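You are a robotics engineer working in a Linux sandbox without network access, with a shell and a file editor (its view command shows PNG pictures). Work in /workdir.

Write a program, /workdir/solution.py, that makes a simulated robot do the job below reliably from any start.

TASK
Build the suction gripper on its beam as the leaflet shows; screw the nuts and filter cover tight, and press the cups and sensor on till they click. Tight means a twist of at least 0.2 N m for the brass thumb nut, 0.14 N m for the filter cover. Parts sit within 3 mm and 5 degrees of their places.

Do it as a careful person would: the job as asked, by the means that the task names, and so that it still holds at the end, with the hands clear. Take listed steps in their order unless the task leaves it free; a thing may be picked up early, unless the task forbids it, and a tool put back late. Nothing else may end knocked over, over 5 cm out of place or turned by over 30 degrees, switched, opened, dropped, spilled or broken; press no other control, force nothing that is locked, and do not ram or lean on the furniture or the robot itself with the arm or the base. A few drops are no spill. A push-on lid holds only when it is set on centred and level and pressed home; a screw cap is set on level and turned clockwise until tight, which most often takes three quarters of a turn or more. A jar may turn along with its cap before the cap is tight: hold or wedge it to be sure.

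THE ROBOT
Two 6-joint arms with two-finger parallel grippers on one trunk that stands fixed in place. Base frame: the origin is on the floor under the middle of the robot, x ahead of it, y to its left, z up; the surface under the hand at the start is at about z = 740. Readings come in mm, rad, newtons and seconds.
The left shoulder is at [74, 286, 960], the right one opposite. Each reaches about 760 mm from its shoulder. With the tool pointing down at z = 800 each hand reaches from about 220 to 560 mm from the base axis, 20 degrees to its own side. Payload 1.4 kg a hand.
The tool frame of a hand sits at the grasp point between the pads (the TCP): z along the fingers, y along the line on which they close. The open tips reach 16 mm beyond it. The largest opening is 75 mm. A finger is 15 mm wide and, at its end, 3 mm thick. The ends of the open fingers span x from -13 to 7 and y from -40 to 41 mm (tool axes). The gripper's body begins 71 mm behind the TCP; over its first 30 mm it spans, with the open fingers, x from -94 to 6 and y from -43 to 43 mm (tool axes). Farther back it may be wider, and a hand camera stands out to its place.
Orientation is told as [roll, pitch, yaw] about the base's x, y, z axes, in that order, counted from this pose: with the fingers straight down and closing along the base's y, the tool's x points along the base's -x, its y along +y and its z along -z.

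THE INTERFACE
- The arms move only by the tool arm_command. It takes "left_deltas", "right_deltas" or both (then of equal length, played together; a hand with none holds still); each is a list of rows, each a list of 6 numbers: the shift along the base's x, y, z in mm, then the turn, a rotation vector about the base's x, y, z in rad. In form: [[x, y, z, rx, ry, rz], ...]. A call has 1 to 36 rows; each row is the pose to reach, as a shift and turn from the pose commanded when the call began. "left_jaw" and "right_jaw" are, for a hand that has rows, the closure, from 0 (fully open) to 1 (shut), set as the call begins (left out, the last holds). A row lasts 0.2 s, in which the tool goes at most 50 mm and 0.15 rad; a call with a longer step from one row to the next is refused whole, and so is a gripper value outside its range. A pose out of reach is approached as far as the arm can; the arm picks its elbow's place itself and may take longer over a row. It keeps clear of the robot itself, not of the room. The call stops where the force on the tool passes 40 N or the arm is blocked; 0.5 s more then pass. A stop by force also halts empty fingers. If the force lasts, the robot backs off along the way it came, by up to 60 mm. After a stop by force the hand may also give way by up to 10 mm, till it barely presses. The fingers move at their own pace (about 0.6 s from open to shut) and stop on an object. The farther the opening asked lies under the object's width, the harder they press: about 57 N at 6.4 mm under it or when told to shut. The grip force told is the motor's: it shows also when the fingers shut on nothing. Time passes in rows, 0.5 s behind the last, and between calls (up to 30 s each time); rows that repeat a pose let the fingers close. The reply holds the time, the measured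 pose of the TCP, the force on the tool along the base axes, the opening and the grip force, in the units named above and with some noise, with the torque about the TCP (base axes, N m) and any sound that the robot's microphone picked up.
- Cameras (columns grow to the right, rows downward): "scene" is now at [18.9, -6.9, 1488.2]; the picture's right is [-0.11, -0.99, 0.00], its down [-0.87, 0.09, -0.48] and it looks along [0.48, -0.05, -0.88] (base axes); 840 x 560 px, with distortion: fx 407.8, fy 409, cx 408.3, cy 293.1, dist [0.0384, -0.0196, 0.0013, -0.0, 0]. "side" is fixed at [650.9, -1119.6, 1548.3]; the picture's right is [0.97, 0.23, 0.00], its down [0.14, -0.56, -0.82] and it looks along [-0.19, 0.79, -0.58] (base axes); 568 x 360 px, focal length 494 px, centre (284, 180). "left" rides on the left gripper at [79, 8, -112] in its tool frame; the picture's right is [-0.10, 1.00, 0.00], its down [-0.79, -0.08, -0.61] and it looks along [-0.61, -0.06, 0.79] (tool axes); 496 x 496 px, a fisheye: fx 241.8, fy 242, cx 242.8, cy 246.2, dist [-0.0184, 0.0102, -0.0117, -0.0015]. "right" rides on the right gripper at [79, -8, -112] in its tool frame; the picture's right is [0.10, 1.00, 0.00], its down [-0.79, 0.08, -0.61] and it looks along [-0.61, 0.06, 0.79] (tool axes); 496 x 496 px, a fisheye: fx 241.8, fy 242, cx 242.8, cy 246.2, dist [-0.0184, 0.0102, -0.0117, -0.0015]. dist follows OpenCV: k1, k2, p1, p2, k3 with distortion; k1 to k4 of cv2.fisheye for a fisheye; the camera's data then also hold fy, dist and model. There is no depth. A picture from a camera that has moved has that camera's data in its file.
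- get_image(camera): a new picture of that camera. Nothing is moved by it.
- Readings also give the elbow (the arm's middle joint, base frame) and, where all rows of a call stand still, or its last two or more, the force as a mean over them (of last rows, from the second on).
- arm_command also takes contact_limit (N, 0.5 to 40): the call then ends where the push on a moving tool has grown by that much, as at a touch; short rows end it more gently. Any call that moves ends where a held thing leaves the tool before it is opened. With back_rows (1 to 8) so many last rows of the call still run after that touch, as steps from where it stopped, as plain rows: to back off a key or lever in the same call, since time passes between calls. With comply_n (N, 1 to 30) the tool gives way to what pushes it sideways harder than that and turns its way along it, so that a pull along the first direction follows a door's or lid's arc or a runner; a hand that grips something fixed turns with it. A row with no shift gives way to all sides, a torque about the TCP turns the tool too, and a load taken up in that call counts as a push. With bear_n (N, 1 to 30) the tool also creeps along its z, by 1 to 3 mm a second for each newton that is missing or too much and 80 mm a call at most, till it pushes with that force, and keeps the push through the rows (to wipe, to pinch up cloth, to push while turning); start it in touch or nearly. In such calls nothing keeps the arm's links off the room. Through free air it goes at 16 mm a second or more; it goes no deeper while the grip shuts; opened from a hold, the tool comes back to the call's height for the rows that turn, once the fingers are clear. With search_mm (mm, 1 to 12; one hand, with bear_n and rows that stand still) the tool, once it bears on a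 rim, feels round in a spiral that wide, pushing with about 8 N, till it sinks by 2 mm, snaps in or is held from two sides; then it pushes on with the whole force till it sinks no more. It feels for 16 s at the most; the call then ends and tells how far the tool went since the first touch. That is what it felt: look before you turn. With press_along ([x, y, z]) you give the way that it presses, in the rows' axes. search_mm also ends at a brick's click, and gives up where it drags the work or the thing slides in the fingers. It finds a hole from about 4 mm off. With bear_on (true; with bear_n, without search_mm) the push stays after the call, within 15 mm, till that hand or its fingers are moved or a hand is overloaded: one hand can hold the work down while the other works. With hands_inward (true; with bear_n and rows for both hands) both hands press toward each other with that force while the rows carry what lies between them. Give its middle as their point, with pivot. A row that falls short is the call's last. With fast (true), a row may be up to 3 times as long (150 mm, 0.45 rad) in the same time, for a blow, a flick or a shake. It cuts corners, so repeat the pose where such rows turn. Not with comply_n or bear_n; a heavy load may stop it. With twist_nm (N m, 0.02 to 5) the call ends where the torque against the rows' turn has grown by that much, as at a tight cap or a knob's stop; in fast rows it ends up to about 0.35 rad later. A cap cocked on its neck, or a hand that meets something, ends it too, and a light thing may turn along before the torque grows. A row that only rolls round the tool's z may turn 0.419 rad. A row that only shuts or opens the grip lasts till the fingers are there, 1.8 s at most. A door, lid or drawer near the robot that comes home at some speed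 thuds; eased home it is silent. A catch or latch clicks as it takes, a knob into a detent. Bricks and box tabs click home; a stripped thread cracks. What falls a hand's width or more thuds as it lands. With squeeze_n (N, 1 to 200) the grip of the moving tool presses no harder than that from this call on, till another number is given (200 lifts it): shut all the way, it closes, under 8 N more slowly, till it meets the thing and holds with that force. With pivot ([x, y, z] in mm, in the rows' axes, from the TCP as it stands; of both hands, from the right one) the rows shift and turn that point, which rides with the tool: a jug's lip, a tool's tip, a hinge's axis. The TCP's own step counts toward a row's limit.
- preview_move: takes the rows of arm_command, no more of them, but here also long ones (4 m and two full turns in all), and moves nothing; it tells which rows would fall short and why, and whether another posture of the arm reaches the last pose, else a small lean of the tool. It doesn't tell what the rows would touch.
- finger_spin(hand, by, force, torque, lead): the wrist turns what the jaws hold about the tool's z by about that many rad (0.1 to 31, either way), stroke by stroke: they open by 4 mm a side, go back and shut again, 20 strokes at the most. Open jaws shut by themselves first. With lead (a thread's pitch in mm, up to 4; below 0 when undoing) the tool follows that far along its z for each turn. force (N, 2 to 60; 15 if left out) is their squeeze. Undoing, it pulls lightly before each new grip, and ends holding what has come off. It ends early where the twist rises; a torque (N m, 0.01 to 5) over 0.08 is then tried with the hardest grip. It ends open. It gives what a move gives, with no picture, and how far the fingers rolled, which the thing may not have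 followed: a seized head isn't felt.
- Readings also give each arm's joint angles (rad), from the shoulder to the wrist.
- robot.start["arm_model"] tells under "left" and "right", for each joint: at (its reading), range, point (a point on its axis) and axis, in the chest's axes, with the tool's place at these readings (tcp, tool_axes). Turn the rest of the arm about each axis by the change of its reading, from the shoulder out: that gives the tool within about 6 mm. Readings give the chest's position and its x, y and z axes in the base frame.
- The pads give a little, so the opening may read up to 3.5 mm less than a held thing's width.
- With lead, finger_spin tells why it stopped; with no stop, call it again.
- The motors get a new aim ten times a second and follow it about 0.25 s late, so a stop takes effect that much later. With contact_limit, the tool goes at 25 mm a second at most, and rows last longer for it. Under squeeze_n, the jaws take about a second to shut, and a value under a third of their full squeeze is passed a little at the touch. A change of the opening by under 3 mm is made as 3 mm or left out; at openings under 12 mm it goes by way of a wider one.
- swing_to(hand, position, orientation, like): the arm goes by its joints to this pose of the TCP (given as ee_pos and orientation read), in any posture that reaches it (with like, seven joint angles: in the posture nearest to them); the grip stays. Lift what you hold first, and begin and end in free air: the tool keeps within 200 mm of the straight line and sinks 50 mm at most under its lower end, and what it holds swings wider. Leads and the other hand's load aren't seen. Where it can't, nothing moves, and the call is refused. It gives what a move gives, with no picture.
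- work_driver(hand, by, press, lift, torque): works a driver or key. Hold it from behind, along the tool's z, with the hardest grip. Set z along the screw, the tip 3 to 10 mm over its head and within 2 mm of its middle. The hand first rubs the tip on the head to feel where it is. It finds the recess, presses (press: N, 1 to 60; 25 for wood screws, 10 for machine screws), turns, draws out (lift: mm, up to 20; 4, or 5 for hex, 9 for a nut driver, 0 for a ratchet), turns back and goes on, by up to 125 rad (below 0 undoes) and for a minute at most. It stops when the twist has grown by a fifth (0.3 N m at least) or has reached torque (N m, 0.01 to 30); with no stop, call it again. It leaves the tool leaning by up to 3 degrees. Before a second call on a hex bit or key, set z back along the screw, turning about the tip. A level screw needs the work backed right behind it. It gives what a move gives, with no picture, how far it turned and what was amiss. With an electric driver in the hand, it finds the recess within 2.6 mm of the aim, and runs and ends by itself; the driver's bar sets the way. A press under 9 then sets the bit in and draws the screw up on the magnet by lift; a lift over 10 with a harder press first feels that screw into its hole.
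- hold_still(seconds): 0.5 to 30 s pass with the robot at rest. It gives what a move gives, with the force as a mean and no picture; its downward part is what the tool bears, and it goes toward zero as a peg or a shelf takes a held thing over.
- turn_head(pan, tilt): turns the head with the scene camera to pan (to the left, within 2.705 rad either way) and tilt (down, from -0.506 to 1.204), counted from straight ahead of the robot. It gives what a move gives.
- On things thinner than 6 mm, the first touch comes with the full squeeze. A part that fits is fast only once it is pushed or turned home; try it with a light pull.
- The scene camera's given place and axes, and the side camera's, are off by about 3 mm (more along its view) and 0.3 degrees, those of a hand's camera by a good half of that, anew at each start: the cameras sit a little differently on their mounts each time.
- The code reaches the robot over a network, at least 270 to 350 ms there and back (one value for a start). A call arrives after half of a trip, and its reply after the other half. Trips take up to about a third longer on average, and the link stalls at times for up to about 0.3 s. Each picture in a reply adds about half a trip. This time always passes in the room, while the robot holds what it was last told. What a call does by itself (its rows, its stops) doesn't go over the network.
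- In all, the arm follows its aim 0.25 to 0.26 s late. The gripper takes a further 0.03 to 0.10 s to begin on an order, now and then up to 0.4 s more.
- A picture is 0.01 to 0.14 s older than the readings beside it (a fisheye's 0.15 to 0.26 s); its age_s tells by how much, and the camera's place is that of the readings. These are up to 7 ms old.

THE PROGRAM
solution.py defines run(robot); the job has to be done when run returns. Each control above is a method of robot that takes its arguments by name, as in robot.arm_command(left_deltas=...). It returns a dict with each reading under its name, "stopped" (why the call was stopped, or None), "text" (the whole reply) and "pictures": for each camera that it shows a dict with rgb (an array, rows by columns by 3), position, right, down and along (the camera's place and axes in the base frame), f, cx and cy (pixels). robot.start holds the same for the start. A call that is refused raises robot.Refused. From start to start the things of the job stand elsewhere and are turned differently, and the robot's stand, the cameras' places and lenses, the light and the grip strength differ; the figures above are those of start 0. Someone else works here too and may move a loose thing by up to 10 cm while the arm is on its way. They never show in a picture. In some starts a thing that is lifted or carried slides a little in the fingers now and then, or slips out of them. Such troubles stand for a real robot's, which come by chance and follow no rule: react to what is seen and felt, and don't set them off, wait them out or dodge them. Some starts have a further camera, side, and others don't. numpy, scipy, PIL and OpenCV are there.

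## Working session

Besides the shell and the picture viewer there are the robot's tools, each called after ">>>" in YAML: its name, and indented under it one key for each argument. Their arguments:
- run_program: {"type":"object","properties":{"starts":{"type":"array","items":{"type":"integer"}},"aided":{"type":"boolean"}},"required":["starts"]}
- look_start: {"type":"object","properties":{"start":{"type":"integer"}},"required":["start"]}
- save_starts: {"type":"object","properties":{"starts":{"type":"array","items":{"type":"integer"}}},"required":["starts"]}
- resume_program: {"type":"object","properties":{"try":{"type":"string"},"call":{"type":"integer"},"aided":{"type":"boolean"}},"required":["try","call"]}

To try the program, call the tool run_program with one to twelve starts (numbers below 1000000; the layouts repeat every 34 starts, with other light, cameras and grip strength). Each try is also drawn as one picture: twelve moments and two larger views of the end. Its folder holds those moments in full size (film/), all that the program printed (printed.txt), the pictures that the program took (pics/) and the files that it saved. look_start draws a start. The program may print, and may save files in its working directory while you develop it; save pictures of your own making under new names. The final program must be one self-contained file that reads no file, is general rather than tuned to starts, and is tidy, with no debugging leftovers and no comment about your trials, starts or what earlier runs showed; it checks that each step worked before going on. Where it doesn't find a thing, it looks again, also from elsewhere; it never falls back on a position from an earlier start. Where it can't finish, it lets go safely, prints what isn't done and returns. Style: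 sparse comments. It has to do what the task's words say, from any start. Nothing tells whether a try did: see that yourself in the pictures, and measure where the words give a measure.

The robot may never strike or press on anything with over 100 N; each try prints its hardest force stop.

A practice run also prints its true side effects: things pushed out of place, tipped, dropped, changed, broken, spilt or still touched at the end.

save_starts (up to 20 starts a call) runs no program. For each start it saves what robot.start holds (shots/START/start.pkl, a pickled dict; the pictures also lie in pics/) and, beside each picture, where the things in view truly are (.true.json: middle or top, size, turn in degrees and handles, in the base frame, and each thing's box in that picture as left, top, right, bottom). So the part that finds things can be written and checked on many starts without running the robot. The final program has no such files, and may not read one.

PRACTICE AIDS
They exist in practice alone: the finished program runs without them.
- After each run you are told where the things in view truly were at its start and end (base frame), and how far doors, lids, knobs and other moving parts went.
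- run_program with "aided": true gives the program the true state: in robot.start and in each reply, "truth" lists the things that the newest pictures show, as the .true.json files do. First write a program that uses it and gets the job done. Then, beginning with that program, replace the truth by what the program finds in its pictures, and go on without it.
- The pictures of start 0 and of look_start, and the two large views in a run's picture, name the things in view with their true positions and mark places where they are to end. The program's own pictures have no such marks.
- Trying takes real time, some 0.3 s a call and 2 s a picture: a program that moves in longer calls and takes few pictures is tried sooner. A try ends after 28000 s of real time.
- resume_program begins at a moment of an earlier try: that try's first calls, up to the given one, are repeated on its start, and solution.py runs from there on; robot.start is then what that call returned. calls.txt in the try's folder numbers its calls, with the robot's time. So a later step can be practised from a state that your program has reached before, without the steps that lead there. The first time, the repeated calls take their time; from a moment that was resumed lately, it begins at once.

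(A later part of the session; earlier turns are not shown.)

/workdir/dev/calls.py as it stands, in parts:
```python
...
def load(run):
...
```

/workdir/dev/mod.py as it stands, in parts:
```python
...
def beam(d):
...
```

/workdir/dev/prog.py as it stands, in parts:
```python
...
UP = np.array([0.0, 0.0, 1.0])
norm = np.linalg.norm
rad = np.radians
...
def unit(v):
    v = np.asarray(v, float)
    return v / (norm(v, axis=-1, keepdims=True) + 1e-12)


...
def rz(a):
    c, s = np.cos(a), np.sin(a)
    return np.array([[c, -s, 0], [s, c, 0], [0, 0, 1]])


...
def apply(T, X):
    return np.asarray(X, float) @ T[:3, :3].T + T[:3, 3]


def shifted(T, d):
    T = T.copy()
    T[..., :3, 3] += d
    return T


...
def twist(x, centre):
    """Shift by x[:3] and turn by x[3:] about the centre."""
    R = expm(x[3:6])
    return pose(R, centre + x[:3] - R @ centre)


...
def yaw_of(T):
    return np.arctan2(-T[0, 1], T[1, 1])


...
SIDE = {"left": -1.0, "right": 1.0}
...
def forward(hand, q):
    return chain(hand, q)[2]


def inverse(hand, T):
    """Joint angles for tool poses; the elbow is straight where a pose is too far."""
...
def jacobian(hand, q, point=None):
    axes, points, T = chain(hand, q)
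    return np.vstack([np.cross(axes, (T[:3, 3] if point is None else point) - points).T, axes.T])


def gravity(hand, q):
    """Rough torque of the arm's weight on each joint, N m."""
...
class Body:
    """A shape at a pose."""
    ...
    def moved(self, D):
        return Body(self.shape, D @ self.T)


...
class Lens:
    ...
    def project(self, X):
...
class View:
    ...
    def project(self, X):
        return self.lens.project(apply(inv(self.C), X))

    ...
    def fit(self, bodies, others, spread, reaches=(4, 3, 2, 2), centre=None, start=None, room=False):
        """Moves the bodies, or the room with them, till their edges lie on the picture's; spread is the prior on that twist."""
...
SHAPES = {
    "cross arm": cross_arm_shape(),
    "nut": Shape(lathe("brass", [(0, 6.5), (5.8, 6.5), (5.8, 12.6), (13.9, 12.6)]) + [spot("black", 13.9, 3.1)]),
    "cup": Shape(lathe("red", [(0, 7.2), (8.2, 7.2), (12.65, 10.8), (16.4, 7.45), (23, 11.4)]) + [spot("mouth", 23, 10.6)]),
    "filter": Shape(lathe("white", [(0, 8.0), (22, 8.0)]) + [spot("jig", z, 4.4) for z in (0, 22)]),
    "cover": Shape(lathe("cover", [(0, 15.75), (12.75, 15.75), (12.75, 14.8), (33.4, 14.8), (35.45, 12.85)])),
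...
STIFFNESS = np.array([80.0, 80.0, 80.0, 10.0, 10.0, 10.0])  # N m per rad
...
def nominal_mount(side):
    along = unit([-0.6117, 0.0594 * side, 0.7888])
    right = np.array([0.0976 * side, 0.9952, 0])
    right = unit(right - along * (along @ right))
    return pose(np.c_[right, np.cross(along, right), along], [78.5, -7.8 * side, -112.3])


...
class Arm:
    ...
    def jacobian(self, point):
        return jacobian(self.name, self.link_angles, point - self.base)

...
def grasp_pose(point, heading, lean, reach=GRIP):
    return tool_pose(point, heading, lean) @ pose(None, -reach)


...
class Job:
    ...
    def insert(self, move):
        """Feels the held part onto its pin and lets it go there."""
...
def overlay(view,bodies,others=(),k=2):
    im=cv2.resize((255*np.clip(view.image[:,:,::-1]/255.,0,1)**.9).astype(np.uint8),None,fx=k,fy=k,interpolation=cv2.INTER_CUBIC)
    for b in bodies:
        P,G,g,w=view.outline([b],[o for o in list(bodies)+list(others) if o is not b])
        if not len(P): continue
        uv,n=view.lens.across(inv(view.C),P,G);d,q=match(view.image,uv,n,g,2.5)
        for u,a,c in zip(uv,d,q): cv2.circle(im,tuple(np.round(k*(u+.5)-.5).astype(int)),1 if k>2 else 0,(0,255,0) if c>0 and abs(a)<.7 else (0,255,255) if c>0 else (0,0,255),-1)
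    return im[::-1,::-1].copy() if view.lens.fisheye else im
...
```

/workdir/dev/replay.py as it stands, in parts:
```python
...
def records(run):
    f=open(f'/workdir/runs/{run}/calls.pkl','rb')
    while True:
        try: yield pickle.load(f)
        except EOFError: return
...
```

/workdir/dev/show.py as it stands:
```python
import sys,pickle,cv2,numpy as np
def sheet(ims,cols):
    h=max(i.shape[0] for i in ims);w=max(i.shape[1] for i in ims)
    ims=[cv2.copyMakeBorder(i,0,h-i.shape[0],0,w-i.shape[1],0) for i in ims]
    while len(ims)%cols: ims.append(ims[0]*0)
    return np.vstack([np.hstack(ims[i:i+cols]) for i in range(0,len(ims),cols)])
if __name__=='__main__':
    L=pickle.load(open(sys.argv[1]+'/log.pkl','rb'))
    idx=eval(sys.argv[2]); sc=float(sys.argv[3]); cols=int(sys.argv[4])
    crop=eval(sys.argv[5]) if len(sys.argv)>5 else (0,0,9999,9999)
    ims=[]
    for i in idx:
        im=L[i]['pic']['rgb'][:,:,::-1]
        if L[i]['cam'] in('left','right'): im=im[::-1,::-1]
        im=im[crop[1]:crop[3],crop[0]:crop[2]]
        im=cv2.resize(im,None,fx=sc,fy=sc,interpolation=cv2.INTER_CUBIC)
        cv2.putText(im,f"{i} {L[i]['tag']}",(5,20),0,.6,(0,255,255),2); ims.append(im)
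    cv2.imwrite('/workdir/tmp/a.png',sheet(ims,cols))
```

```bash
cd /workdir; cat dev/replay.py | head -40; for n in 4 5 7 9 13 1; do echo "== $n"; grep "== .* cup\|TAP\|closed\|TROUBLE" runs/035_start$n/log.txt | sed -n '/cup/,$p' | head -9 | cut -c1-165; done
```

```text
"""replay(run, n) yields (call index, arm, reply) for each hand picture of a recorded run"""
import sys;sys.path.insert(0,'/workdir/dev')
from prog import *
class Stub:
    def __init__(s,start): s.start=start;s.next=None
    def get_image(s,camera): return s.next
def records(run):
    f=open(f'/workdir/runs/{run}/calls.pkl','rb')
    while True:
        try: yield pickle.load(f)
        except EOFError: return
def replay(run,n):
    it=records(run);start=next(it)[2];robot=Stub(start);job=Job(robot)
    score,beam=find_beam(View(start['pictures']['scene']));job.world=World(beam)
    for a in job.arms:
        s,seat=a.seat_camera(View(start['pictures'][a.name]));a.seat=seat if s>.35 else a.seat
    def gen():
        for i,(name,kw,r) in enumerate(it,1):
            if i>n: return
            for a in job.arms:
                if a.name+'_deltas' in kw: a.take(r)
            if name=='get_image' and kw['camera'] in SIDE:
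                robot.next=r;yield i,job.arms[list(SIDE).index(kw['camera'])],r
    return job,gen()
== 4
 168  457.6 =====   1.2 cup       at [469. 121.] tilt 0 right h((0, 0, 13), None, 0) o39 pick(45,35) -> SEAT [602. -64.] (22,35)
 174  469.1 closed 20.6 1.0 [([464.0, 118.0, 751.0], 0, -156.0, [740.0, 763.0])]
 193  496.7 TAP [0. 0.] [0.16 0.44] [-0.87  0.33  4.45] [ 0.56 -0.19] [([598.0, -70.0, 828.0], 2, -179.0, [816.0, 840.0])]
 205  512.2 TAP [-0.13  0.01] [-0.21  0.32] [-1.04  0.13  4.96] [-0.92 -0.06] [([598.0, -70.0, 829.0], 3, -179.0, [817.0, 841.0])]
 215  525.6 TAP [0.73 0.06] [1.01 0.06] [1.66 0.08 9.16] [-2.98 -0.04] [([600.0, -69.0, 833.0], 2, -179.0, [822.0, 845.0])]
 228  541.8 TAP [-0.52  0.56] [-0.29  0.35] [0.28 0.52 8.03] [-2.73 -0.13] [([598.0, -70.0, 832.0], 2, -179.0, [821.0, 844.0])]
 235  550.7 TAP [1.35 1.27] [1.07 1.47] [1.75 1.69 8.93] [-4.14 -0.72] [([599.0, -68.0, 833.0], 4, 179.0, [821.0, 846.0])]
 250  571.8 TAP [1.62 0.23] [1.65 0.52] [1.8  0.75 9.13] [ 0.28 -0.38] [([600.0, -68.0, 833.0], 2, 178.0, [821.0, 845.0])]
 257  580.8 TAP [0.2 0. ] [ 0.2 -0.3] [-0.01 -0.38  6.34] [1.28 0.14] [([599.0, -70.0, 830.0], 3, 179.0, [818.0, 842.0])]
== 5
 181  471.1 =====   0.1 cup       at [ 531. -364.] tilt 0 right h((0, 0, 13), None, 0) o39 pick(-7,20) -> SEAT [ 553. -111.] (22,20)
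 188  485.0 closed 20.5 1.4 [([529.0, -364.0, 751.0], 0, 101.0, [740.0, 763.0])]
 212  520.2 TAP [0. 0.] [0.35 0.37] [-0.49  0.3   3.34] [-2.1   1.76] [([548.0, -111.0, 828.0], 4, 129.0, [815.0, 840.0])]
 236  552.7 TAP [-0.44 -0.84] [-0.99 -0.76] [-1.42 -0.39  5.59] [-2.73  2.31] [([547.0, -111.0, 830.0], 4, 132.0, [818.0, 842.0])]
 258  582.7 TAP [1.34 0.19] [0.23 0.14] [-0.91  0.18  2.18] [2.57 1.53] [([548.0, -111.0, 827.0], 2, 132.0, [815.0, 839.0])]
 269  597.5 TAP [ 1.25 -0.11] [ 1.26 -0.24] [2.27 0.43 8.38] [1.19 1.49] [([551.0, -110.0, 833.0], 2, 132.0, [821.0, 845.0])]
 277  607.0 TAP [ 1.91 -0.11] [2.17 0.03] [2.63 0.22 8.49] [1.02 1.41] [([551.0, -109.0, 833.0], 3, 131.0, [821.0, 845.0])]
 284  615.7 TAP [-1.3   0.84] [-1.49  0.7 ] [-1.28  1.01  8.34] [2.09 1.05] [([547.0, -110.0, 833.0], 3, 130.0, [821.0, 845.0])]
 304  643.7 TAP [-1.03 -0.57] [-1.56 -0.04] [-3.17  0.17  3.44] [2.26 1.25] [([548.0, -111.0, 827.0], 1, 130.0, [815.0, 838.0])]
== 7
 178  470.7 =====   0.6 cup       at [453.  87.] tilt 0 right h((0, 0, 13), None, 0) o39 pick(45,25) -> SEAT [ 594. -163.] (15,25)
 184  482.7 closed 20.5 1.1 [([459.0, 89.0, 751.0], 0, 88.0, [740.0, 763.0])]
 209  518.0 TAP [0. 0.] [ 0.99 -0.94] [ 0.84 -0.56  7.68] [0.04 0.19] [([599.0, -162.0, 832.0], 1, 58.0, [821.0, 844.0])]
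 227  540.9 TAP [0. 0.] [0.48 0.01] [ 1.14 -0.02  3.55] [-6.03 -0.13] [([598.0, -162.0, 828.0], 6, 56.0, [815.0, 841.0])]
 241  558.1 TAP [2.42 0.46] [2.89 0.75] [3.19 0.93 8.63] [-4.28 -0.18] [([600.0, -161.0, 833.0], 2, 49.0, [821.0, 845.0])]
 257  579.8 TAP [-0.61  0.9 ] [-0.69  1.03] [1.37 0.8  5.03] [-21.5    0.26] [([594.0, -162.0, 830.0], 24, 52.0, [813.0, 846.0])]
 278  607.1 TAP [-1.88  0.55] [-2.24  0.6 ] [-3.07  0.59  6.48] [-20.65   0.93] [([590.0, -163.0, 831.0], 24, 52.0, [815.0, 848.0])]
 287  631.4 TROUBLE Trouble('the cup is not in the fingers')
 296  656.0 =====   0.2 cup       at [ 369. -289.] tilt 0 right h((0, 0, 13), None, 0) o39 pick(0,25) -> SEAT [ 594. -163.] (15,25)
== 9
 178  481.7 =====   0.2 cup       at [304. -51.] tilt 0 right h((0, 0, 13), None, 0) o39 pick(45,25) -> SEAT [ 603. -157.] (15,25)
 185  495.6 closed 20.6 1.0 [([301.0, -58.0, 752.0], 1, -14.0, [740.0, 763.0])]
 196  512.5 TAP [0. 0.] [0.01 0.05] [-0.62 -0.07  5.91] [ 0.07 -0.51] [([595.0, -163.0, 833.0], 2, -45.0, [821.0, 845.0])]
 210  531.3 TAP [-0.75  0.  ] [-0.91  0.05] [-0.82 -0.07  6.63] [-6.76 -0.68] [([593.0, -164.0, 833.0], 7, -46.0, [820.0, 846.0])]
 227  554.1 TAP [0.75 0.  ] [ 2.34 -0.06] [ 2.53 -0.03  5.42] [-21.2   -0.73] [([595.0, -163.0, 830.0], 21, -48.0, [814.0, 845.0])]
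 236  566.6 TAP [2.72 0.46] [3.   0.24] [2.05 0.18 4.09] [-20.45  -0.79] [([594.0, -163.0, 829.0], 23, -52.0, [813.0, 845.0])]
 255  592.4 TAP [-0.31  0.9 ] [-0.22  0.92] [0.36 0.85 5.48] [-32.46  -0.97] [([591.0, -163.0, 829.0], 38, -58.0, [811.0, 846.0])]
 266  606.1 TAP [-1.58  0.55] [-2.03  0.54] [-2.62  0.5   7.71] [-36.75  -0.47] [([590.0, -163.0, 828.0], 42, -61.0, [810.0, 846.0])]
 274  617.2 TAP [1.  0.8] [1.26 0.79] [-0.14  0.79  5.62] [-36.86   0.26] [([590.0, -163.0, 828.0], 43, -61.0, [810.0, 846.0])]
== 13
 211  517.4 =====   1.4 cup       at [ 427. -250.] tilt 0 right h((0, 0, 13), None, 0) o39 pick(7,35) -> SEAT [ 656. -108.] (15,35)
 219  531.8 closed 20.6 0.7 []
 244  593.0 TAP [0. 0.] [-92.28  -1.62] [-88.99  -1.49   6.06] [-1.93  0.12] []
 266  675.5 TAP [0. 0.] [-94.73  -4.61] [-106.44   -5.15  -14.34] [2.77 0.46] []
 289  760.6 TAP [0. 0.] [-95.2   -4.13] [-91.7   -2.69  10.86] [-1.64  0.1 ] []
 310  840.7 TAP [0. 0.] [-102.39   -5.47] [-99.24  -5.71  -2.81] [0.78 0.55] []
 332  924.1 TAP [0. 0.] [-106.96   -4.08] [-89.13  -2.4   13.29] [-1.87 -0.04] []
 353 1005.5 TAP [0. 0.] [-90.8   -5.05] [-92.82  -3.55   4.33] [-0.36  0.39] []
 357 1011.9 TROUBLE Trouble('the right arm fell short')
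== 1
 198  520.7 =====   1.2 cup       at [ 549. -367.] tilt 0 right h((0, 0, 13), None, 0) o39 pick(-7,35) -> SEAT [ 649. -107.] (15,35)
 212  546.7 closed 18.6 3.4 [([550.0, -372.0, 751.0], 0, 166.0, [740.0, 763.0])]
 225  567.8 TAP [0. 0.] [ 0.09 -0.01] [-1.91 -0.55 -1.97] [ 3.22 -0.03] [([653.0, -111.0, 830.0], 26, -172.0, [815.0, 845.0])]
 233  580.0 TROUBLE Trouble('the cup is not in the fingers')
 241  596.9 =====   1.2 cup       at [361. 115.] tilt 0 right h((0, 0, 13), None, 0) o39 pick(52,35) -> SEAT [ 649. -107.] (15,35)
 253  621.1 closed 20.3 1.3 [([359.0, 108.0, 752.0], 1, -168.0, [740.0, 763.0])]
 269  645.4 TAP [0. 0.] [0.29 0.17] [0.42 0.16 7.23] [0.33 0.87] [([646.0, -112.0, 833.0], 1, 155.0, [822.0, 845.0])]
 290  675.2 TAP [-0.5  0. ] [ 2.14 -0.72] [ 1.58 -0.83  5.36] [-6.03  0.89] [([646.0, -113.0, 830.0], 11, 158.0, [816.0, 844.0])]
 308  700.4 TAP [-0.05  0.08] [2.35 1.83] [1.99 1.83 7.65] [-7.32 -0.41] [([646.0, -110.0, 833.0], 6, 159.0, [820.0, 846.0])]
```

```bash
cd /workdir; cat > tmp/j1.py <<'EOF'
import sys;sys.path.insert(0,'/workdir/dev')
from replay import *
run,a,b=sys.argv[1],int(sys.argv[2]),int(sys.argv[3])
q={}
for i,(name,kw,r) in enumerate(records(run)):
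    if i>b: break
    if name=='get_image' and i>=a: print(i,'pic')
    for h in SIDE:
        if h+'_deltas' in kw:
            n=np.delete(r[h+'_joint angles'],2)
            if i>=a:
                rows=np.array(kw[h+'_deltas']);T=forward(h,q[h])
                dq=[inverse(h,twist(x,T[:3,3])@T)-inverse(h,T) for x in rows]
                kick=dq[1]-dq[0] if len(rows)==3 and kw.get('fast') else dq[-1]
                p=[forward(h,x)@np.r_[0,0,16,1] for x in (q[h],n)];d=(p[1]-p[0])[:3]@rz(yaw_of(T))
                print(i,len(rows),'F' if kw.get('fast') else ' ',np.round(1e3*kick).astype(int),'dq',np.round(1e3*(n-q[h])).astype(int),d.round(1),np.round(r[h+'_contact_force']).astype(int),r[h+'_opening'])
            q[h]=n
EOF
python3 tmp/j1.py 035_start0 360 404
```

```text
360 5   [  0 -74 -48  18   4   0] dq [  0 -11   0  -1  -2   0] [ 1.8 -0.3  6. ] [ 0  0 -2] 20.1
361 2   [  0  55 -23  10  -2   0] dq [ 0  0  3 -2  0  0] [-0.2 -0.  -0.8] [ 0 -1  0] 20.1
362 3 F [  0   0   0  50   1 -70] dq [  0   7 -29   9   2 -11] [3.8 0.9 4.6] [-4  3 -1] 20.1
363 3 F [  0  75   0  72   0 -52] dq [ 0 11 -7 12  0 -7] [-2.8  0.2 -4.5] [-3  2 -1] 20.1
364 3 F [ 0  1  1 63 -1 30] dq [ 2 -2 -2 10  0 11] [-1.8 -1.7  1.2] [-2  2 -1] 20.1
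365 3 F [  0  70  -4  47   1 -54] dq [  1  17 -18   7   0  -2] [ 0.3 -0.5 -4.2] [0 0 0] 20.1
366 3 F [  0 -85  15  44   1 -56] dq [ -1   0 -12   5   0  -9] [1.6 1.  3.4] [-2  2  1] 20.1
367 pic
368 3 F [ 0  0  0 56  0 58] dq [  1   7 -28  18   0  23] [ 1.1 -1.5  3.7] [-3  2  0] 20.1
369 3 F [ 0 65  0 48  0 14] dq [ -3   9 -12   5   0   0] [ 0.3  1.7 -1.5] [-4  2 -2] 20.1
370 3 F [ 0 63 -9 63  0 16] dq [ 2 -9 32 -9  0  0] [-3.9 -1.2 -4.3] [-2  1 -1] 20.1
371 3 F [  0 -90  12 -46   0  18] dq [-2 -5 -4  0  0  0] [1.6 1.2 3.9] [-1  2  0] 20.1
372 pic
373 3 F [ 0 69 -1 56  0  0] dq [0 2 0 2 0 0] [-0.8 -0.  -1.2] [ 0 -1 -1] 20.1
374 3 F [ 0 74 -8 60  0  0] dq [  3   9 -17  11   0   0] [ 0.  -1.7 -0.3] [-2  1 -1] 20.1
375 3 F [ 0 69 -7 52  0  0] dq [  0  12 -13   8   0   0] [-0.6 -0.  -3. ] [-3  3 -1] 20.1
376 3 F [ 0  0  0 43  0  0] dq [ -1  10 -49  25   0   0] [3.4 0.6 8. ] [-5  3  0] 20.1
377 3 F [ 0 66  9 45  0  0] dq [  1  21 -27  16   0   2] [-0.8 -0.7 -4.2] [ 0  0 -1] 20.1
378 pic
379 4   [  1  93 -55  30   0   2] dq [  0  28 -35  10   2  -2] [ 1.4  0.5 -5.4] [-3  3  3] 20.1
380 pic
381 5   [   0  -12 -174   78    2   -2] dq [  0 -26  12  -7  -2   2] [ 2.6 -0.4 11. ] [-1  0 -2] 20.1
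382 2   [  0  42 -18   7  -2   2] dq [ 0 -7  0 -9  0  0] [3.2 0.1 4.3] [ 2 -1  0] 20.1
383 3 F [  0  66  65  67   0 -60] dq [  -1   24 -115   23    2   -7] [14.4  1.5 20.9] [-3  1  1] 20.1
384 13   [  -6 -103  242 -117  -11  -11] dq [  -2  -89  282 -113  -14   -4] [-20.9  -1.7 -31.2] [ 3 -2  0] 20.1
385 3 F [ 0  0  0 51 59  0] dq [ 2  4 -8  5 17  0] [ 0.  2. -0.] [-1  0  0] 20.1
386 3 F [ 0 52 -9 63 -1 51] dq [  1  14 -51  28   2  18] [ 3.  -0.9  6.4] [-5  2 -1] 20.1
387 3 F [ 0 57  3 62  0 29] dq [  0  23 -40  29   0  10] [-1.2 -0.5 -2. ] [-1  0  0] 20.1
388 pic
389 3 F [  1  59 -12  53 -61 -83] dq [  0   0   7   0 -11  -7] [-1.6 -1.7 -2.1] [ 2 -1  0] 20.1
390 3 F [  0  60 -13  53   1 -63] dq [  0  -6   9  -1  -1 -10] [-1.   0.2  0.6] [ 4 -2  1] 20.1
391 3 F [ 0 64 -5 46  0  0] dq [ 0  0  3 -2  0  0] [-0.2 -0.  -0.8] [ 3 -3  1] 20.1
392 3 F [ 0 68 -8 56  0  0] dq [ 0  2  9 -2  0  0] [-1.8 -0.  -3.7] [2 0 0] 20.1
393 3 F [  0   0   0 -43   0   0] dq [ -1   9 -14   0   0   0] [ 2.   0.6 -0.7] [-4  1  0] 20.1
394 pic
395 3 F [  0   0   1  76   1 -89] dq [  1  -9   3   9   0 -11] [-1.8 -0.1  3.6] [ 2 -1  0] 20.1
396 3 F [  0  69   1  -1   1 -72] dq [  0  11 -10   5   0 -14] [-0.4  0.6 -3.2] [ 0  0 -1] 20.1
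397 3 F [ 0  0  0 58 -1 28] dq [ -1   3 -28   7   0   7] [4.1 0.4 6.4] [ 2 -1  1] 20.1
398 3 F [ 0 69  3 74  0  0] dq [  0  42 -58  42   0   2] [-3.5 -0.2 -7.7] [-2  2 -1] 20.1
399 3 F [   0 -115   66   18    0    0] dq [  0   5 -75  19   0   0] [10.2  0.4 18.7] [-3  1  0] 20.1
400 pic
401 4   [  0  96 -85  24   0   0] dq [  1  70 -31  -3   5   0] [ -2.1   0.3 -29.3] [-2  2  1] 20.1
402 pic
403 5   [  1 -63 -69  14   5   0] dq [  0 -35 -37  -2  -2   0] [12.5  0.  30.9] [ 1  1 -1] 20.1
404 2   [  0  48 -32  14  -2   0] dq [ 0 24 35  9  0  0] [-12.3  -0.4 -24.6] [ 1 -2 -1] 20.1
```

```bash
cd /workdir; python3 tmp/j1.py 035_start0 182 200; echo; python3 tmp/j1.py 035_start12 411 440
```

```text
182 7   [ 10  15   4 -17 -11  -9] dq [  9  21   7 -14 -12 -14] [ -0.7  -6.7 -12.7] [-2  1  0] 20.7
183 pic
184 3 F [ 0 75 -5  2 81  1] dq [ 0 14 -5  2 25  0] [-1.3  4.5 -6.4] [-2  1  0] 20.7
185 3 F [  0 -86   9  46  -1  50] dq [ -2 -12 -11   5   1  14] [3.  0.8 9.7] [-5  3  0] 20.7
186 3 F [ 0 72  6 51  0 31] dq [  0  18 -28  16   2   5] [ 0.5  0.2 -2.1] [-2  1 -1] 20.7
187 3 F [ 0 69 -8 58 -1 34] dq [  0   8 -12  10   0   9] [-0.6 -0.4 -1.2] [-1  0 -1] 20.7
188 3 F [  0  64  -6  54   1 -57] dq [  2  -5  16  -3   0 -10] [-2.5 -0.7 -2.1] [ 5 -4  0] 20.7
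189 pic
190 4   [  2  60   9   0   0 -10] dq [ 0 16  1  1  0  0] [-2.7 -0.1 -9.1] [0 0 1] 20.9
191 pic
192 5   [  0 -82 -32  16   0   0] dq [ 0  0 -1  0  0  0] [0.3 0.  0.3] [ 1 -1  0] 20.1
193 4   [  0 -61  -3  -2   0   0] dq [  0 -32   7  -3  -2   0] [ 3.3 -0.3 15.5] [ 5 -3  0] 20.1
194 2   [ 0 27 -2  0 -2  0] dq [-2  2 -4  2  0  0] [0.2 1.1 0. ] [ 2 -2  0] 20.1
195 3 F [  0  89  -7 -53   0  36] dq [  0  12  -3 -13   0   1] [ 2.5  0.  -4.9] [ 1 -1  0] 20.1
196 3 F [  0  82 -13  78   0  41] dq [ 0  0 12  9  0  7] [-5.3 -0.4 -4.2] [ 2 -2  0] 20.1
197 3 F [  0  78  -9 -49   0   0] dq [ 0  4  2 -7  0  0] [ 0.7  0.  -2.4] [-3  2 -2] 20.1
198 3 F [  0 -79   8  -4   0   0] dq [ 2 -4 -2 -2  0  0] [ 1.5 -1.1  2.9] [-2  2  0] 20.1
199 3 F [ 0  0  0 59  0  0] dq [ 0 -3 -4 11  0  0] [-1.4 -0.   2.2] [ 3 -2  0] 20.1
200 pic

411 10   [-145 -670 1035 -363  -41 -139] dq [-142 -682 1047 -367  -44 -143] [-154.    81.6   19.6] [-1  0  0] 20.4
412 pic
413 6   [ 13  21   4 -36  12   8] dq [ 13  21   6 -40  11   9] [ 5.4 -3.4 -7.5] [-2  0  0] 20.4
414 pic
415 3 F [  0  47  -1 -61   1 -71] dq [ -2   9  -2  -7   0 -16] [ 1.5  1.3 -2.4] [-1  1 -1] 20.4
416 3 F [  0 -74   2  30   0 -47] dq [-2 -9 -2  7  0 -8] [0.1 1.1 3.4] [-1  1  0] 20.4
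417 pic
418 4   [-2 46 -2  7  0 -8] dq [ 0 31 -2 -2  1  0] [ -2.7   0.3 -10. ] [-4  2  1] 20.8
419 pic
420 4   [  0 -81  -4  -2   1   0] dq [  2 -29  -5  12   0   1] [ 2.5 -0.9 10.8] [ 0  0 -2] 20.8
421 2   [ 2 32 -6 11  0  1] dq [ 0  1 -2  0 -1 -1] [ 0.6 -0.2  0.2] [-2  2  0] 20.8
422 3 F [ 0 52  0 21  0 34] dq [ 0 13 -7 11  0 10] [-1.9 -0.4 -3. ] [-1  1 -1] 20.8
423 3 F [  1  -1  -1 -56   1 -46] dq [ 0  0 -3 -4  0 -7] [2.2 0.2 0.8] [-3  1 -2] 20.8
424 3 F [ 0 40  0 30  0  0] dq [-2  7 -7 11  0  0] [-1.1  0.8 -0.9] [-3  2 -1] 20.8
425 3 F [ 0  0  0 22  0  0] dq [ 0  0 -5  3  0  0] [ 1.1 -0.1  1.2] [-2  1 -1] 20.8
426 3 F [ 0 39  0 27  0  0] dq [ 0  1 -4  7  0  0] [-0.5  0.   0.5] [-1  1  0] 20.8
427 pic
428 3 F [ 0 46  0  0 -1 39] dq [-2  4 -2  0  0  9] [ 0.3  0.3 -0.9] [-2  0  0] 20.8
429 3 F [ 0 45  0 25  0 23] dq [ 0  2 -3  9  0  3] [-1.5 -0.  -0.1] [-2  0 -1] 20.8
430 3 F [  0  47  -1 -58   0   0] dq [ 0  5 -2 -3  0  0] [ 0.9 -0.1 -1.2] [-2  1 -2] 20.8
431 pic
432 3 F [  0   0   0   0   0 -50] dq [  0   0  -2   0   0 -10] [0.7 0.4 0.5] [ 0  0 -1] 20.8
433 3 F [ 0 44  0 31  0  0] dq [ 0  8 -7 12  0  0] [-1.5  0.1 -1.2] [-1  0 -1] 20.8
434 3 F [ 0  0  0 21  0  0] dq [ 0  0 -7  2  0  0] [ 2.1 -0.1  1.7] [-2  1 -1] 20.8
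435 3 F [ 0 41  0 33  0  0] dq [ 2  7 -8 15  0  0] [-1.8 -0.6 -0.7] [-2  1 -2] 20.8
436 pic
437 4   [ 2 59 -8 14  0  0] dq [  0  16 -11   0   0   0] [ 2.  -0.1 -2.8] [-4  1  3] 20.8
438 pic
439 4   [  0 -72 -15  -1   0   0] dq [ 0 -5 -8  4  0  2] [ 2.6 -0.2  3.6] [ 0  0 -1] 20.8
440 2   [  0  38 -10   4   0   2] dq [ 0  2 -2 -2  0  0] [ 1.  -0.1 -0.2] [-2  0 -1] 20.8
```

```bash
cd /workdir; cat > tmp/j2.py <<'EOF'
import sys;sys.path.insert(0,'/workdir/dev')
from replay import *
def series(run,h):
    it=records(run);st=next(it)[2];q=np.delete(st[h+'_joint angles'],2);aim=forward(h,q);out=[]
    for i,(name,kw,r) in enumerate(it,1):
        if h+'_deltas' in kw and name=='arm_command':
            q0=q;q=np.delete(r[h+'_joint angles'],2);stop=bool(r['stopped']) or any('out of reach' in k for k in r)
            rows=np.array(kw[h+'_deltas']);cm=[inverse(h,twist(x,aim[:3,3])@aim) for x in rows]
            aim=forward(h,q) if stop else twist(rows[-1],aim[:3,3])@aim
            F=np.array(r.get(h+'_mean force',r[h+'_contact_force']));load=jacobian(h,q).T@np.r_[1e-3*F,r[h+'_torque']]
            out.append(dict(i=i,stop=stop,q=q,q0=q0,e=inverse(h,aim)-q,load=load,cm=np.array(cm),fast=kw.get('fast'),g=gravity(h,q),r=r,kw=kw))
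    return out
if __name__=='__main__':
    S=series(sys.argv[1],sys.argv[2])
    k=[n for n,s in enumerate(S) if s['stop']];first=S[:k[0]] if k else S
    E=np.array([s['e'] for s in first]);L=np.array([s['load'] for s in first]);G=np.array([s['g'] for s in first])
    for j in range(6):
        A=np.c_[E[:,j],G[:,j],np.ones(len(E))];c=np.linalg.lstsq(A,L[:,j],rcond=None)[0];print(j,c.round(3),'res',np.std(A@c-L[:,j]).round(3),len(E))
    k=[0]+k+[len(S)]
    for a,b in zip(k,k[1:]):
        for c in range(a+1,b,25):
            R=np.array([1e3*(-s['load']/STIFFNESS-s['e']) for s in S[c:min(c+25,b)]])
            if len(R)>3: print(S[a]['i'],S[c]['i'],len(R),np.median(R,0).round(1),R.std(0).round(1),S[c]['q'][2])
EOF
python3 tmp/j2.py 035_start0 left
```

```text
0 [-30.53   0.    -0.04] res 0.253 107
1 [-17.75   0.01  -0.15] res 0.58 107
2 [-44.02   0.12  -0.39] res 0.65 107
3 [13.55 -1.19  0.35] res 0.54 107
4 [-4.34 -0.41  0.  ] res 0.091 107
5 [-3.46 -9.62 -0.01] res 0.076 107
1 17 25 [ 1.8  7.8 -1.6  6.4 -1.7  0.2] [ 3.3  6.8  8.4 43.1 10.4  5.6] 1.602
1 53 25 [ 1.6  3.9 -1.6 12.1  4.6 -0.9] [ 3.9 17.   8.3 67.3  9.4  7.6] 1.037
1 84 25 [  1.3   3.1  -1.7 -29.3  -2.9   0.9] [ 3.   9.3  7.5 55.5 11.8 10.7] 0.791
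1 112 25 [  0.    1.1  -4.2 -23.6   2.8  -3. ] [ 3.5  6.8 10.1 53.  12.  10.5] 0.876
1 140 6 [-0.   1.9 -5.2 14.8 -1.2 -2.5] [ 4.7  3.7  7.6 27.6  6.7 15.1] 0.909
146 147 25 [ 7.9  5.2 -3.6 13.7 24.4 35.2] [ 2.8 20.1 10.2 80.2 12.8  7.1] 0.986
146 176 12 [ 5.9 -0.7  2.9 -6.1 24.8 36.1] [ 3.5 13.4 16.6 59.4  9.   5.7] 2.15
192 193 25 [-1.1  7.7  4.2 20.2  1.8 -1.5] [ 3.6 16.8 17.2 76.4  8.8  3.8] 0.674
192 222 25 [-0.1 -1.4 16.6 -0.8 -1.8 -1.2] [ 3.5 18.1 20.5 67.5  8.7  6.3] 0.731
192 255 25 [ 0.6 -1.2 11.4 -5.2 -1.6  2. ] [ 3.2 15.2 24.2 58.6  7.8  4.8] 0.466
192 285 25 [-0.4  1.   7.1 -3.8 -0.1  1.8] [ 3.1 16.9 26.8 64.1  6.1  5.8] 0.611
192 317 25 [  2.9  -2.1  -0.6 -39.2  -5.3  -0. ] [ 3.4 16.1 33.2 57.2  9.3  5.9] 0.658
192 347 25 [  1.6  -1.5  -0.1 -53.6  -2.7  -5.8] [ 3.3 10.  18.8 52.1  7.4  6.7] 0.654
192 377 25 [ 0.6  4.5  5.   1.8 -1.3 -5.5] [ 3.9 14.2 35.8 65.5  9.3  6.8] 0.449
192 408 25 [  3.7   0.2   8.5 -11.    1.7   1.6] [ 3.8 12.4 19.6 61.8  9.5  7.5] 0.654
192 439 25 [  0.7   7.2   1.5 -19.5  -3.8  -0.3] [ 3.9 23.6 37.9 56.8 11.8  7.4] 0.501
192 470 25 [ -1.   -0.3  -0.1 -14.7  -3.4  -4.7] [ 3.8 12.7 27.1 59.4  9.3  6.1] 0.309
503 504 25 [ 0.  18.8 -0.6 54.5  4.5 -3.6] [ 3.5  9.1  5.4 35.7 12.2  4.4] 1.005
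503 537 25 [ 3.1 23.3  3.2 65.7  1.1 -7. ] [ 3.3 13.9  8.8 34.6 11.8  6.8] 1.408
503 566 25 [ 1.8 23.5  5.5 76.3 11.8 -8.8] [ 3.2 13.3  6.  31.7  9.7  6.6] 1.187
503 599 25 [ 1.8 23.2  6.5 88.5  5.8 -7.8] [ 3.8 14.2  7.2 33.4  8.9  6.2] 1.241
503 632 15 [ 2.9 20.3  1.5 49.9  3.7 -6.3] [ 3.3 19.8  4.1 41.6 10.8  5.7] 1.278
652 653 25 [-0.6 -3.2 -1.   0.1 -0.8 -3. ] [ 3.9 12.6  8.1 36.7 11.8  6.4] 1.286
652 683 25 [ 1.1  7.2 -2.9  9.6 -5.5 -3.5] [ 4.2 12.8  9.1 46.7 12.6  8.3] 1.424
652 713 4 [-1.4  8.   2.5 34.6 -0.1 -1.5] [ 5.2  5.3  3.4 37.   8.9  4. ] 1.408
```

```bash
cd /workdir; cat > tmp/k1.py <<'EOF'
import sys;sys.path.insert(0,'/workdir/dev')
from prog import *
print('D   ',*[f'{L:5d}' for L in range(10,75,5)])
for D in range(500,711,15):
    print(D,' ',*[f"{inverse('right',grasp_pose(np.array([60+D,-300,838.]),0,rad(L)))[2]:5.2f}" for L in range(10,75,5)])
for L in range(10,75,10):
    T=grasp_pose(np.array([600,-300,838.]),0,rad(L));e=(T@nominal_mount(1))[:3,3];v=np.array([600,-300,825.])-e
    print(L,'elev',np.degrees(np.arctan2(-v[2],v[0])).round(),norm(v).round(),'cam z',e[2].round(),'back',v[0].round(),inverse('right',T).round(2))
EOF
python3 tmp/k1.py; awk '$1>=211 && $1<=230' runs/035_start13/log.txt | cut -c1-150 | head -20;  awk '$1>=357' runs/035_start13/log.txt | grep "==\|TAP" | cut -c1-160 | head -24
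```

```text
D       10    15    20    25    30    35    40    45    50    55    60    65    70
500    0.77  1.02  1.22  1.39  1.54  1.67  1.80  1.91  2.01  2.10  2.19  2.26  2.32
515    0.46  0.86  1.10  1.28  1.44  1.59  1.71  1.83  1.94  2.03  2.12  2.19  2.25
530    0.24  0.64  0.95  1.16  1.34  1.49  1.63  1.75  1.86  1.96  2.04  2.12  2.18
545    0.24  0.24  0.76  1.03  1.23  1.39  1.54  1.67  1.78  1.88  1.97  2.05  2.11
560    0.24  0.24  0.46  0.87  1.10  1.28  1.44  1.58  1.70  1.80  1.89  1.97  2.03
575    0.24  0.24  0.24  0.64  0.95  1.17  1.34  1.48  1.61  1.72  1.81  1.89  1.96
590    0.24  0.24  0.24  0.24  0.77  1.03  1.22  1.38  1.51  1.63  1.73  1.81  1.88
605    0.24  0.24  0.24  0.24  0.46  0.86  1.09  1.27  1.41  1.54  1.64  1.73  1.80
620    0.24  0.24  0.24  0.24  0.24  0.64  0.94  1.15  1.31  1.44  1.55  1.64  1.72
635    0.24  0.24  0.24  0.24  0.24  0.24  0.75  1.01  1.19  1.33  1.45  1.55  1.63
650    0.24  0.24  0.24  0.24  0.24  0.24  0.42  0.83  1.05  1.22  1.35  1.45  1.53
665    0.24  0.24  0.24  0.24  0.24  0.24  0.24  0.59  0.89  1.08  1.23  1.34  1.43
680    0.24  0.24  0.24  0.24  0.24  0.24  0.24  0.24  0.68  0.93  1.10  1.23  1.33
695    0.24  0.24  0.24  0.24  0.24  0.24  0.24  0.24  0.24  0.73  0.95  1.10  1.21
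710    0.24  0.24  0.24  0.24  0.24  0.24  0.24  0.24  0.24  0.34  0.76  0.94  1.07
10 elev 51.0 153.0 cam z 943.0 back 97.0 [ 0.    1.33  0.24  1.4   1.57 -0.  ]
20 elev 41.0 152.0 cam z 925.0 back 114.0 [ 0.    1.02  0.83  0.94  1.57 -0.  ]
30 elev 32.0 150.0 cam z 903.0 back 127.0 [ 0.    0.81  1.27  0.54  1.57 -0.  ]
40 elev 22.0 148.0 cam z 880.0 back 137.0 [ 0.    0.68  1.57  0.19  1.57 -0.  ]
50 elev 12.0 146.0 cam z 856.0 back 142.0 [ 0.    0.61  1.81 -0.15  1.57 -0.  ]
60 elev 2.0 143.0 cam z 831.0 back 143.0 [ 0.    0.6   2.   -0.5   1.57 -0.  ]
70 elev -8.0 141.0 cam z 806.0 back 140.0 [ 0.    0.64  2.13 -0.85  1.57 -0.  ]
 211  517.4 look right 0.67 [-0.   -0.82  1.   -0.08 -0.04 -0.18]
 211  517.4   measure nut 0.64 110 [-0.13  0.2  -0.19  1.09  0.7  -0.02]
 211  517.4 checkpoint cpu 20
 211  517.4 =====   1.4 cup       at [ 427. -250.] tilt 0 right h((0, 0, 13), None, 0) o39 pick(7,35) -> SEAT [ 656. -108.] (15,35)
 213  521.5 look right 0.73 [ 0.09  0.17  0.34  0.2  -0.15 -0.07]
 213  521.5   refit cup 0.66 188 [ 2.7   1.25  0.69  0.   -0.    0.  ] [ 426.7  -250.34  751.53]
 215  524.2 look right 0.67 [-0.44  0.33  0.19  0.12 -0.07  0.09]
 215  524.2   refit cup 0.77 174 [-0.07 -0.22  0.32 -0.   -0.   -0.  ] [ 429.4  -249.08  752.21]
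 218  529.8 at grasp [ 0.04 -0.83  0.78 -0.14  0.44  0.08]
 219  531.8 closed 20.6 0.7 []
 222  537.9 look right 0.66 [ 0.35  0.14 -0.12 -0.04 -0.13  0.05]
 222  537.9   held cup 0.84 77 [ 0.23  0.49  0.08  0.28 -0.    0.  ] 20.6
 222  537.9   pin 0.85 30 [ 0.5  -1.72  0.63]
 224  540.2 look right 0.63 [ 0.17  0.06 -0.42 -0.05 -0.04  0.2 ]
 224  540.2   held cup 0.84 76 [ 0.24  0.1  -0.05  0.19 -0.08  0.  ] 20.6
 224  540.2   pin 0.74 30 [ 0.38 -1.87  0.48]
 230  548.0 look right 0.65 [ 0.19  0.45  0.02  0.15 -0.06 -0.14]
 230  548.0   held cup 0.11 76 [ 0.02 -0.03  0.06  0.02  0.01 -0.  ] 20.7
 230  548.0   slid? 0.73 82 [ -0.38  -0.28   3.83   6.66 -24.84   0.18]
 230  548.0   pin 0.7 28 [ 0.37 -1.85  0.46]
 360 1016.3 ===== unload   3.7 cup       at [ 478. -166.] tilt 21 right h((0, 0, 13), None, 0) o37 pick(17,-10) -> [ 385.  -312.5] (0,5)
 373 1043.0 =====   1.6 cup       at [ 366. -122.] tilt 0 right h((0, 0, 13), None, 0) o39 pick(30,35) -> SEAT [ 657. -109.] (15,35)
 411 1102.2 TAP [0. 0.] [0.3  0.63] [ 0.8  -0.81  8.36] [ 0.12 -1.37] [([647.0, -113.0, 833.0], 3, 89.0, [821.0, 845.0])]
 434 1132.3 TAP [-0.12 -0.12] [-0.93  2.08] [-0.54  1.96  8.81] [-2.12 -1.85] [([646.0, -112.0, 834.0], 3, 89.0, [822.0, 846.0])]
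 450 1152.6 TAP [-0.12 -0.12] [-0.03 -1.68] [-0.34 -1.68  8.05] [-3.61 -1.06] [([646.0, -114.0, 833.0], 3, 90.0, [821.0, 845.0])]
 474 1185.0 TAP [-0.12 -0.12] [-0.03  0.04] [0.87 0.01 7.43] [-3.65 -0.25] [([647.0, -112.0, 833.0], 3, 89.0, [821.0, 845.0])]
 488 1203.3 TAP [-0.88  0.  ] [-1.04  0.01] [-0.54  0.12  8.08] [-6.12 -0.54] [([645.0, -112.0, 833.0], 6, 88.0, [820.0, 846.0])]
 511 1233.8 TAP [ 0.88 -0.12] [ 1.56 -0.41] [ 2.15 -0.55  8.12] [-10.69  -0.32] [([646.0, -113.0, 833.0], 10, 89.0, [819.0, 846.0])]
 533 1262.5 TAP [ 0.62 -0.12] [ 0.23 -0.27] [ 1.47 -0.45  7.17] [-14.77  -0.73] [([645.0, -113.0, 832.0], 15, 89.0, [817.0, 846.0])]
 545 1278.7 TAP [1.   0.12] [0.72 0.18] [1.27 0.24 8.6 ] [-15.97  -1.06] [([644.0, -113.0, 833.0], 16, 89.0, [818.0, 847.0])]
 562 1300.1 TAP [-0.62  0.  ] [-0.28 -0.05] [0.   0.   8.19] [-18.82  -1.05] [([642.0, -113.0, 832.0], 19, 90.0, [817.0, 847.0])]
 581 1324.8 TAP [-1.5  0. ] [-1.72  0.16] [-1.54  0.27  7.02] [-19.63  -1.03] [([641.0, -113.0, 831.0], 20, 90.0, [816.0, 847.0])]
 595 1343.0 TAP [1.38 0.25] [1.42 0.29] [1.71 0.34 8.81] [-21.73  -0.82] [([644.0, -112.0, 833.0], 22, 90.0, [817.0, 848.0])]
 607 1358.0 TAP [-0.88 -0.38] [-1.06 -0.44] [-0.48 -0.39  8.  ] [-22.02  -0.37] [([641.0, -114.0, 831.0], 22, 91.0, [816.0, 847.0])]
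 622 1377.8 TAP [-0.75  0.5 ] [-0.67  0.14] [-0.11 -1.19  7.85] [-24.32  -0.74] [([642.0, -115.0, 831.0], 25, 89.0, [815.0, 847.0])]
 643 1405.2 TAP [ 0.75 -0.5 ] [0.31 1.19] [ 0.6  -0.43  8.4 ] [-25.83  -0.07] [([642.0, -113.0, 831.0], 28, 92.0, [815.0, 848.0])]
 650 1416.1 ===== unload   4.3 cup       at [ 649. -110.] tilt 26 right h((0, 0, 13), None, 0) o37 pick(17,55) -> [440. 125.] (45,40)
 658 1432.0 =====   1.4 cup       at [ 491. -255.] tilt 0 right h((0, 0, 13), None, 0) o39 pick(7,35) -> SEAT [ 656. -108.] (15,35)
 685 1473.9 TAP [0. 0.] [-0.21  0.12] [-0.64 -1.5   4.17] [-0.74  0.13] [([649.0, -113.0, 829.0], 2, 172.0, [817.0, 841.0])]
 707 1503.1 TAP [-1.8  -0.48] [-0.73 -1.86] [-0.37 -0.32  9.24] [-0.93  0.84] [([650.0, -113.0, 834.0], 5, 169.0, [821.0, 846.0])]
 717 1515.9 TAP [-1.07 -0.64] [-1.24 -0.97] [-0.45 -1.   10.21] [-2.73  2.73] [([649.0, -113.0, 834.0], 8, 168.0, [822.0, 847.0])]
 735 1538.6 TAP [-1.49 -0.27] [-1.41  0.7 ] [-0.73  0.55  9.25] [-3.33  1.93] [([648.0, -111.0, 833.0], 8, 167.0, [820.0, 846.0])]
 755 1566.1 TAP [-1.44 -0.69] [-1.87 -1.81] [-1.91 -1.86  4.64] [-5.83  0.46] [([648.0, -113.0, 829.0], 6, 160.0, [816.0, 841.0])]
 775 1617.2 =====   1.3 cup       at [444. 119.] tilt 0 right h((0, 0, 13), None, 0) o39 pick(45,35) -> SEAT [ 656. -108.] (15,35)
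```

```bash
cd /workdir; cat > tmp/h1.py <<'EOF'
import sys,glob;sys.path.insert(0,'/workdir/dev')
from replay import *
import prog
sys.modules['prog']=prog
def cases(run):
    job,_=pickle.load(open(sorted(glob.glob(f'/workdir/runs/{run}/ck/*.pkl'))[0],'rb'));B=job.world.beam.T
    x0=round((B[0,3]-442.7)/50)*50+442.7;y0=27.6 if B[1,3]>0 else -22.4
    snaps={int(f.split('/')[-1][:4]):f for f in glob.glob(f'/workdir/runs/{run}/v/*_held.pkl')};op={};cup=0
    for i,(name,kw,r) in enumerate(records(run)):
        for h in SIDE:
            if h+'_opening' in r: op[h]=r[h+'_opening']
            if kw.get('squeeze_n')==200 and kw.get(h+'_jaw',1)<.9: cup=i
        if i in snaps:
            v,Ts,shapes,others=pickle.load(open(snaps[i],'rb'));v.image=v.image.astype(np.float32)
            if shapes[0].solids[0].paint!='red': continue
            b=Body(SHAPES['cup'],Ts[0])
            for t in r['truth']:
                c=apply(B,np.array(t['centre'])-[x0,y0,740])
                if 'cup' in t['name'] and norm(c-b.centre)<8 and t['tilt']<6: yield cup,i,v,b,others,c,op[kw['camera']]
if __name__=='__main__':
    out={}
    for n in [0,12,4,5,7,9,13,1]:
        for cup,i,v,b,o,c,op in cases(f'035_start{n}'): out.setdefault((n,cup),[]).append((i,v,b,o,c,op))
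    out={k:L[:10] for k,L in out.items()};pickle.dump(out,open('/workdir/tmp/held.pkl','wb'))
    for k,L in out.items():
        R=[]
        for i,v,b,o,c,op in L:
            ray=unit(b.centre-v.eye);f=v.fit([b],o,[5,5,5,.03,.03,1e-4],(4,3,3,2,2),b.centre);m=b.moved(f.D)
            R.append([(b.centre-c)@ray,(m.centre-c)@ray,f.score,op,np.degrees(np.arcsin(-ray[2])),(b.centre-c)@unit(np.cross(ray,UP))])
        R=np.array(R);print(k,len(R),'kalman',R[:,0].mean().round(1),'free',R[:,1].mean().round(1),R[:,1].std().round(1),'score,open,elev,side',R[:,2:].mean(0))
EOF
python3 tmp/h1.py
```

```text
(0, 174) 10 kalman 0.2 free 0.8 1.2 score,open,elev,side [ 0.77 20.36 32.91 -0.25]
(0, 515) 10 kalman -0.7 free -0.4 1.7 score,open,elev,side [ 0.8  20.8  41.46 -0.11]
(12, 228) 10 kalman -0.3 free -0.1 1.8 score,open,elev,side [ 0.8  20.5  40.46 -0.11]
(12, 409) 10 kalman -1.2 free -2.0 1.2 score,open,elev,side [ 0.72 20.68 46.28  0.09]
(4, 174) 10 kalman 0.4 free 1.1 2.0 score,open,elev,side [ 0.83 21.02 22.56 -1.1 ]
(5, 188) 10 kalman -0.3 free -0.3 0.7 score,open,elev,side [ 0.69 20.67 40.15  0.52]
(5, 359) 2 kalman 1.6 free 1.7 0.4 score,open,elev,side [ 0.69 20.3  36.19 -0.21]
(5, 451) 6 kalman 1.1 free 0.7 0.7 score,open,elev,side [ 0.66 20.55 37.3   0.12]
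(7, 184) 10 kalman 1.1 free 2.4 0.5 score,open,elev,side [ 0.75 20.56 32.81 -0.39]
(7, 362) 10 kalman 0.7 free 1.8 1.2 score,open,elev,side [ 0.7  20.28 33.53  0.25]
(9, 185) 6 kalman 4.3 free 3.7 0.8 score,open,elev,side [ 0.8  20.6  32.97 -0.43]
(9, 355) 10 kalman 3.6 free 2.0 0.7 score,open,elev,side [ 0.76 21.1  32.67 -0.27]
(9, 532) 10 kalman 1.6 free 2.3 0.4 score,open,elev,side [ 0.77 20.32 36.14 -0.33]
(9, 734) 10 kalman 1.8 free 2.0 0.6 score,open,elev,side [ 0.75 21.23 34.05 -0.29]
(9, 884) 10 kalman 1.5 free 3.2 1.6 score,open,elev,side [ 0.76 20.78 27.64 -0.33]
(13, 385) 10 kalman 2.5 free 2.4 0.3 score,open,elev,side [ 0.86 20.22 20.27 -0.53]
(13, 664) 8 kalman -0.9 free 1.1 1.1 score,open,elev,side [ 0.75 20.78 22.16 -0.2 ]
(1, 206) 3 kalman 0.0 free 3.2 0.4 score,open,elev,side [ 0.85 18.6  21.58 -0.9 ]
(1, 253) 10 kalman 3.4 free 3.6 0.6 score,open,elev,side [ 0.89 20.27 21.3   0.15]
(1, 430) 6 kalman 4.1 free 5.4 0.5 score,open,elev,side [ 0.87 18.8  22.52  0.57]
```

```bash
cd /workdir; cat > tmp/h2.py <<'EOF'
import sys,glob;sys.path.insert(0,'/workdir/dev')
from prog import *
from show import sheet
D=pickle.load(open('/workdir/tmp/held.pkl','rb'));ims=[]
for k in [(1,253),(13,385),(9,185),(4,174),(7,184),(0,174),(12,409),(5,188)]:
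    i,v,b,o,c,op=D[k][1];ray=unit(b.centre-v.eye)
    b=Body(b.shape,shifted(b.T,-ray*np.mean([(x[2].centre-x[4])@ray for x in D[k][:3]])))
    f=v.fit([b],o,np.diag([1,1,1,.001,.001,1e-8])-np.pad(.9999*np.outer(ray,ray),(0,3)),(4,3,3,2),b.centre);b=b.moved(f.D)
    im=overlay(v,[b],o,6);u=v.lens.size-1-v.project(b.centre);im=cv2.getRectSubPix(im,(440,480),tuple(float(x) for x in 6*u+[0,30]))
    cv2.putText(im,f'{k} {op}',(5,18),0,.6,(0,255,255),2);ims.append(im)
cv2.imwrite('/workdir/tmp/a.png',sheet(ims,4))
EOF
python3 tmp/h2.py
```

```text
(no output)
```

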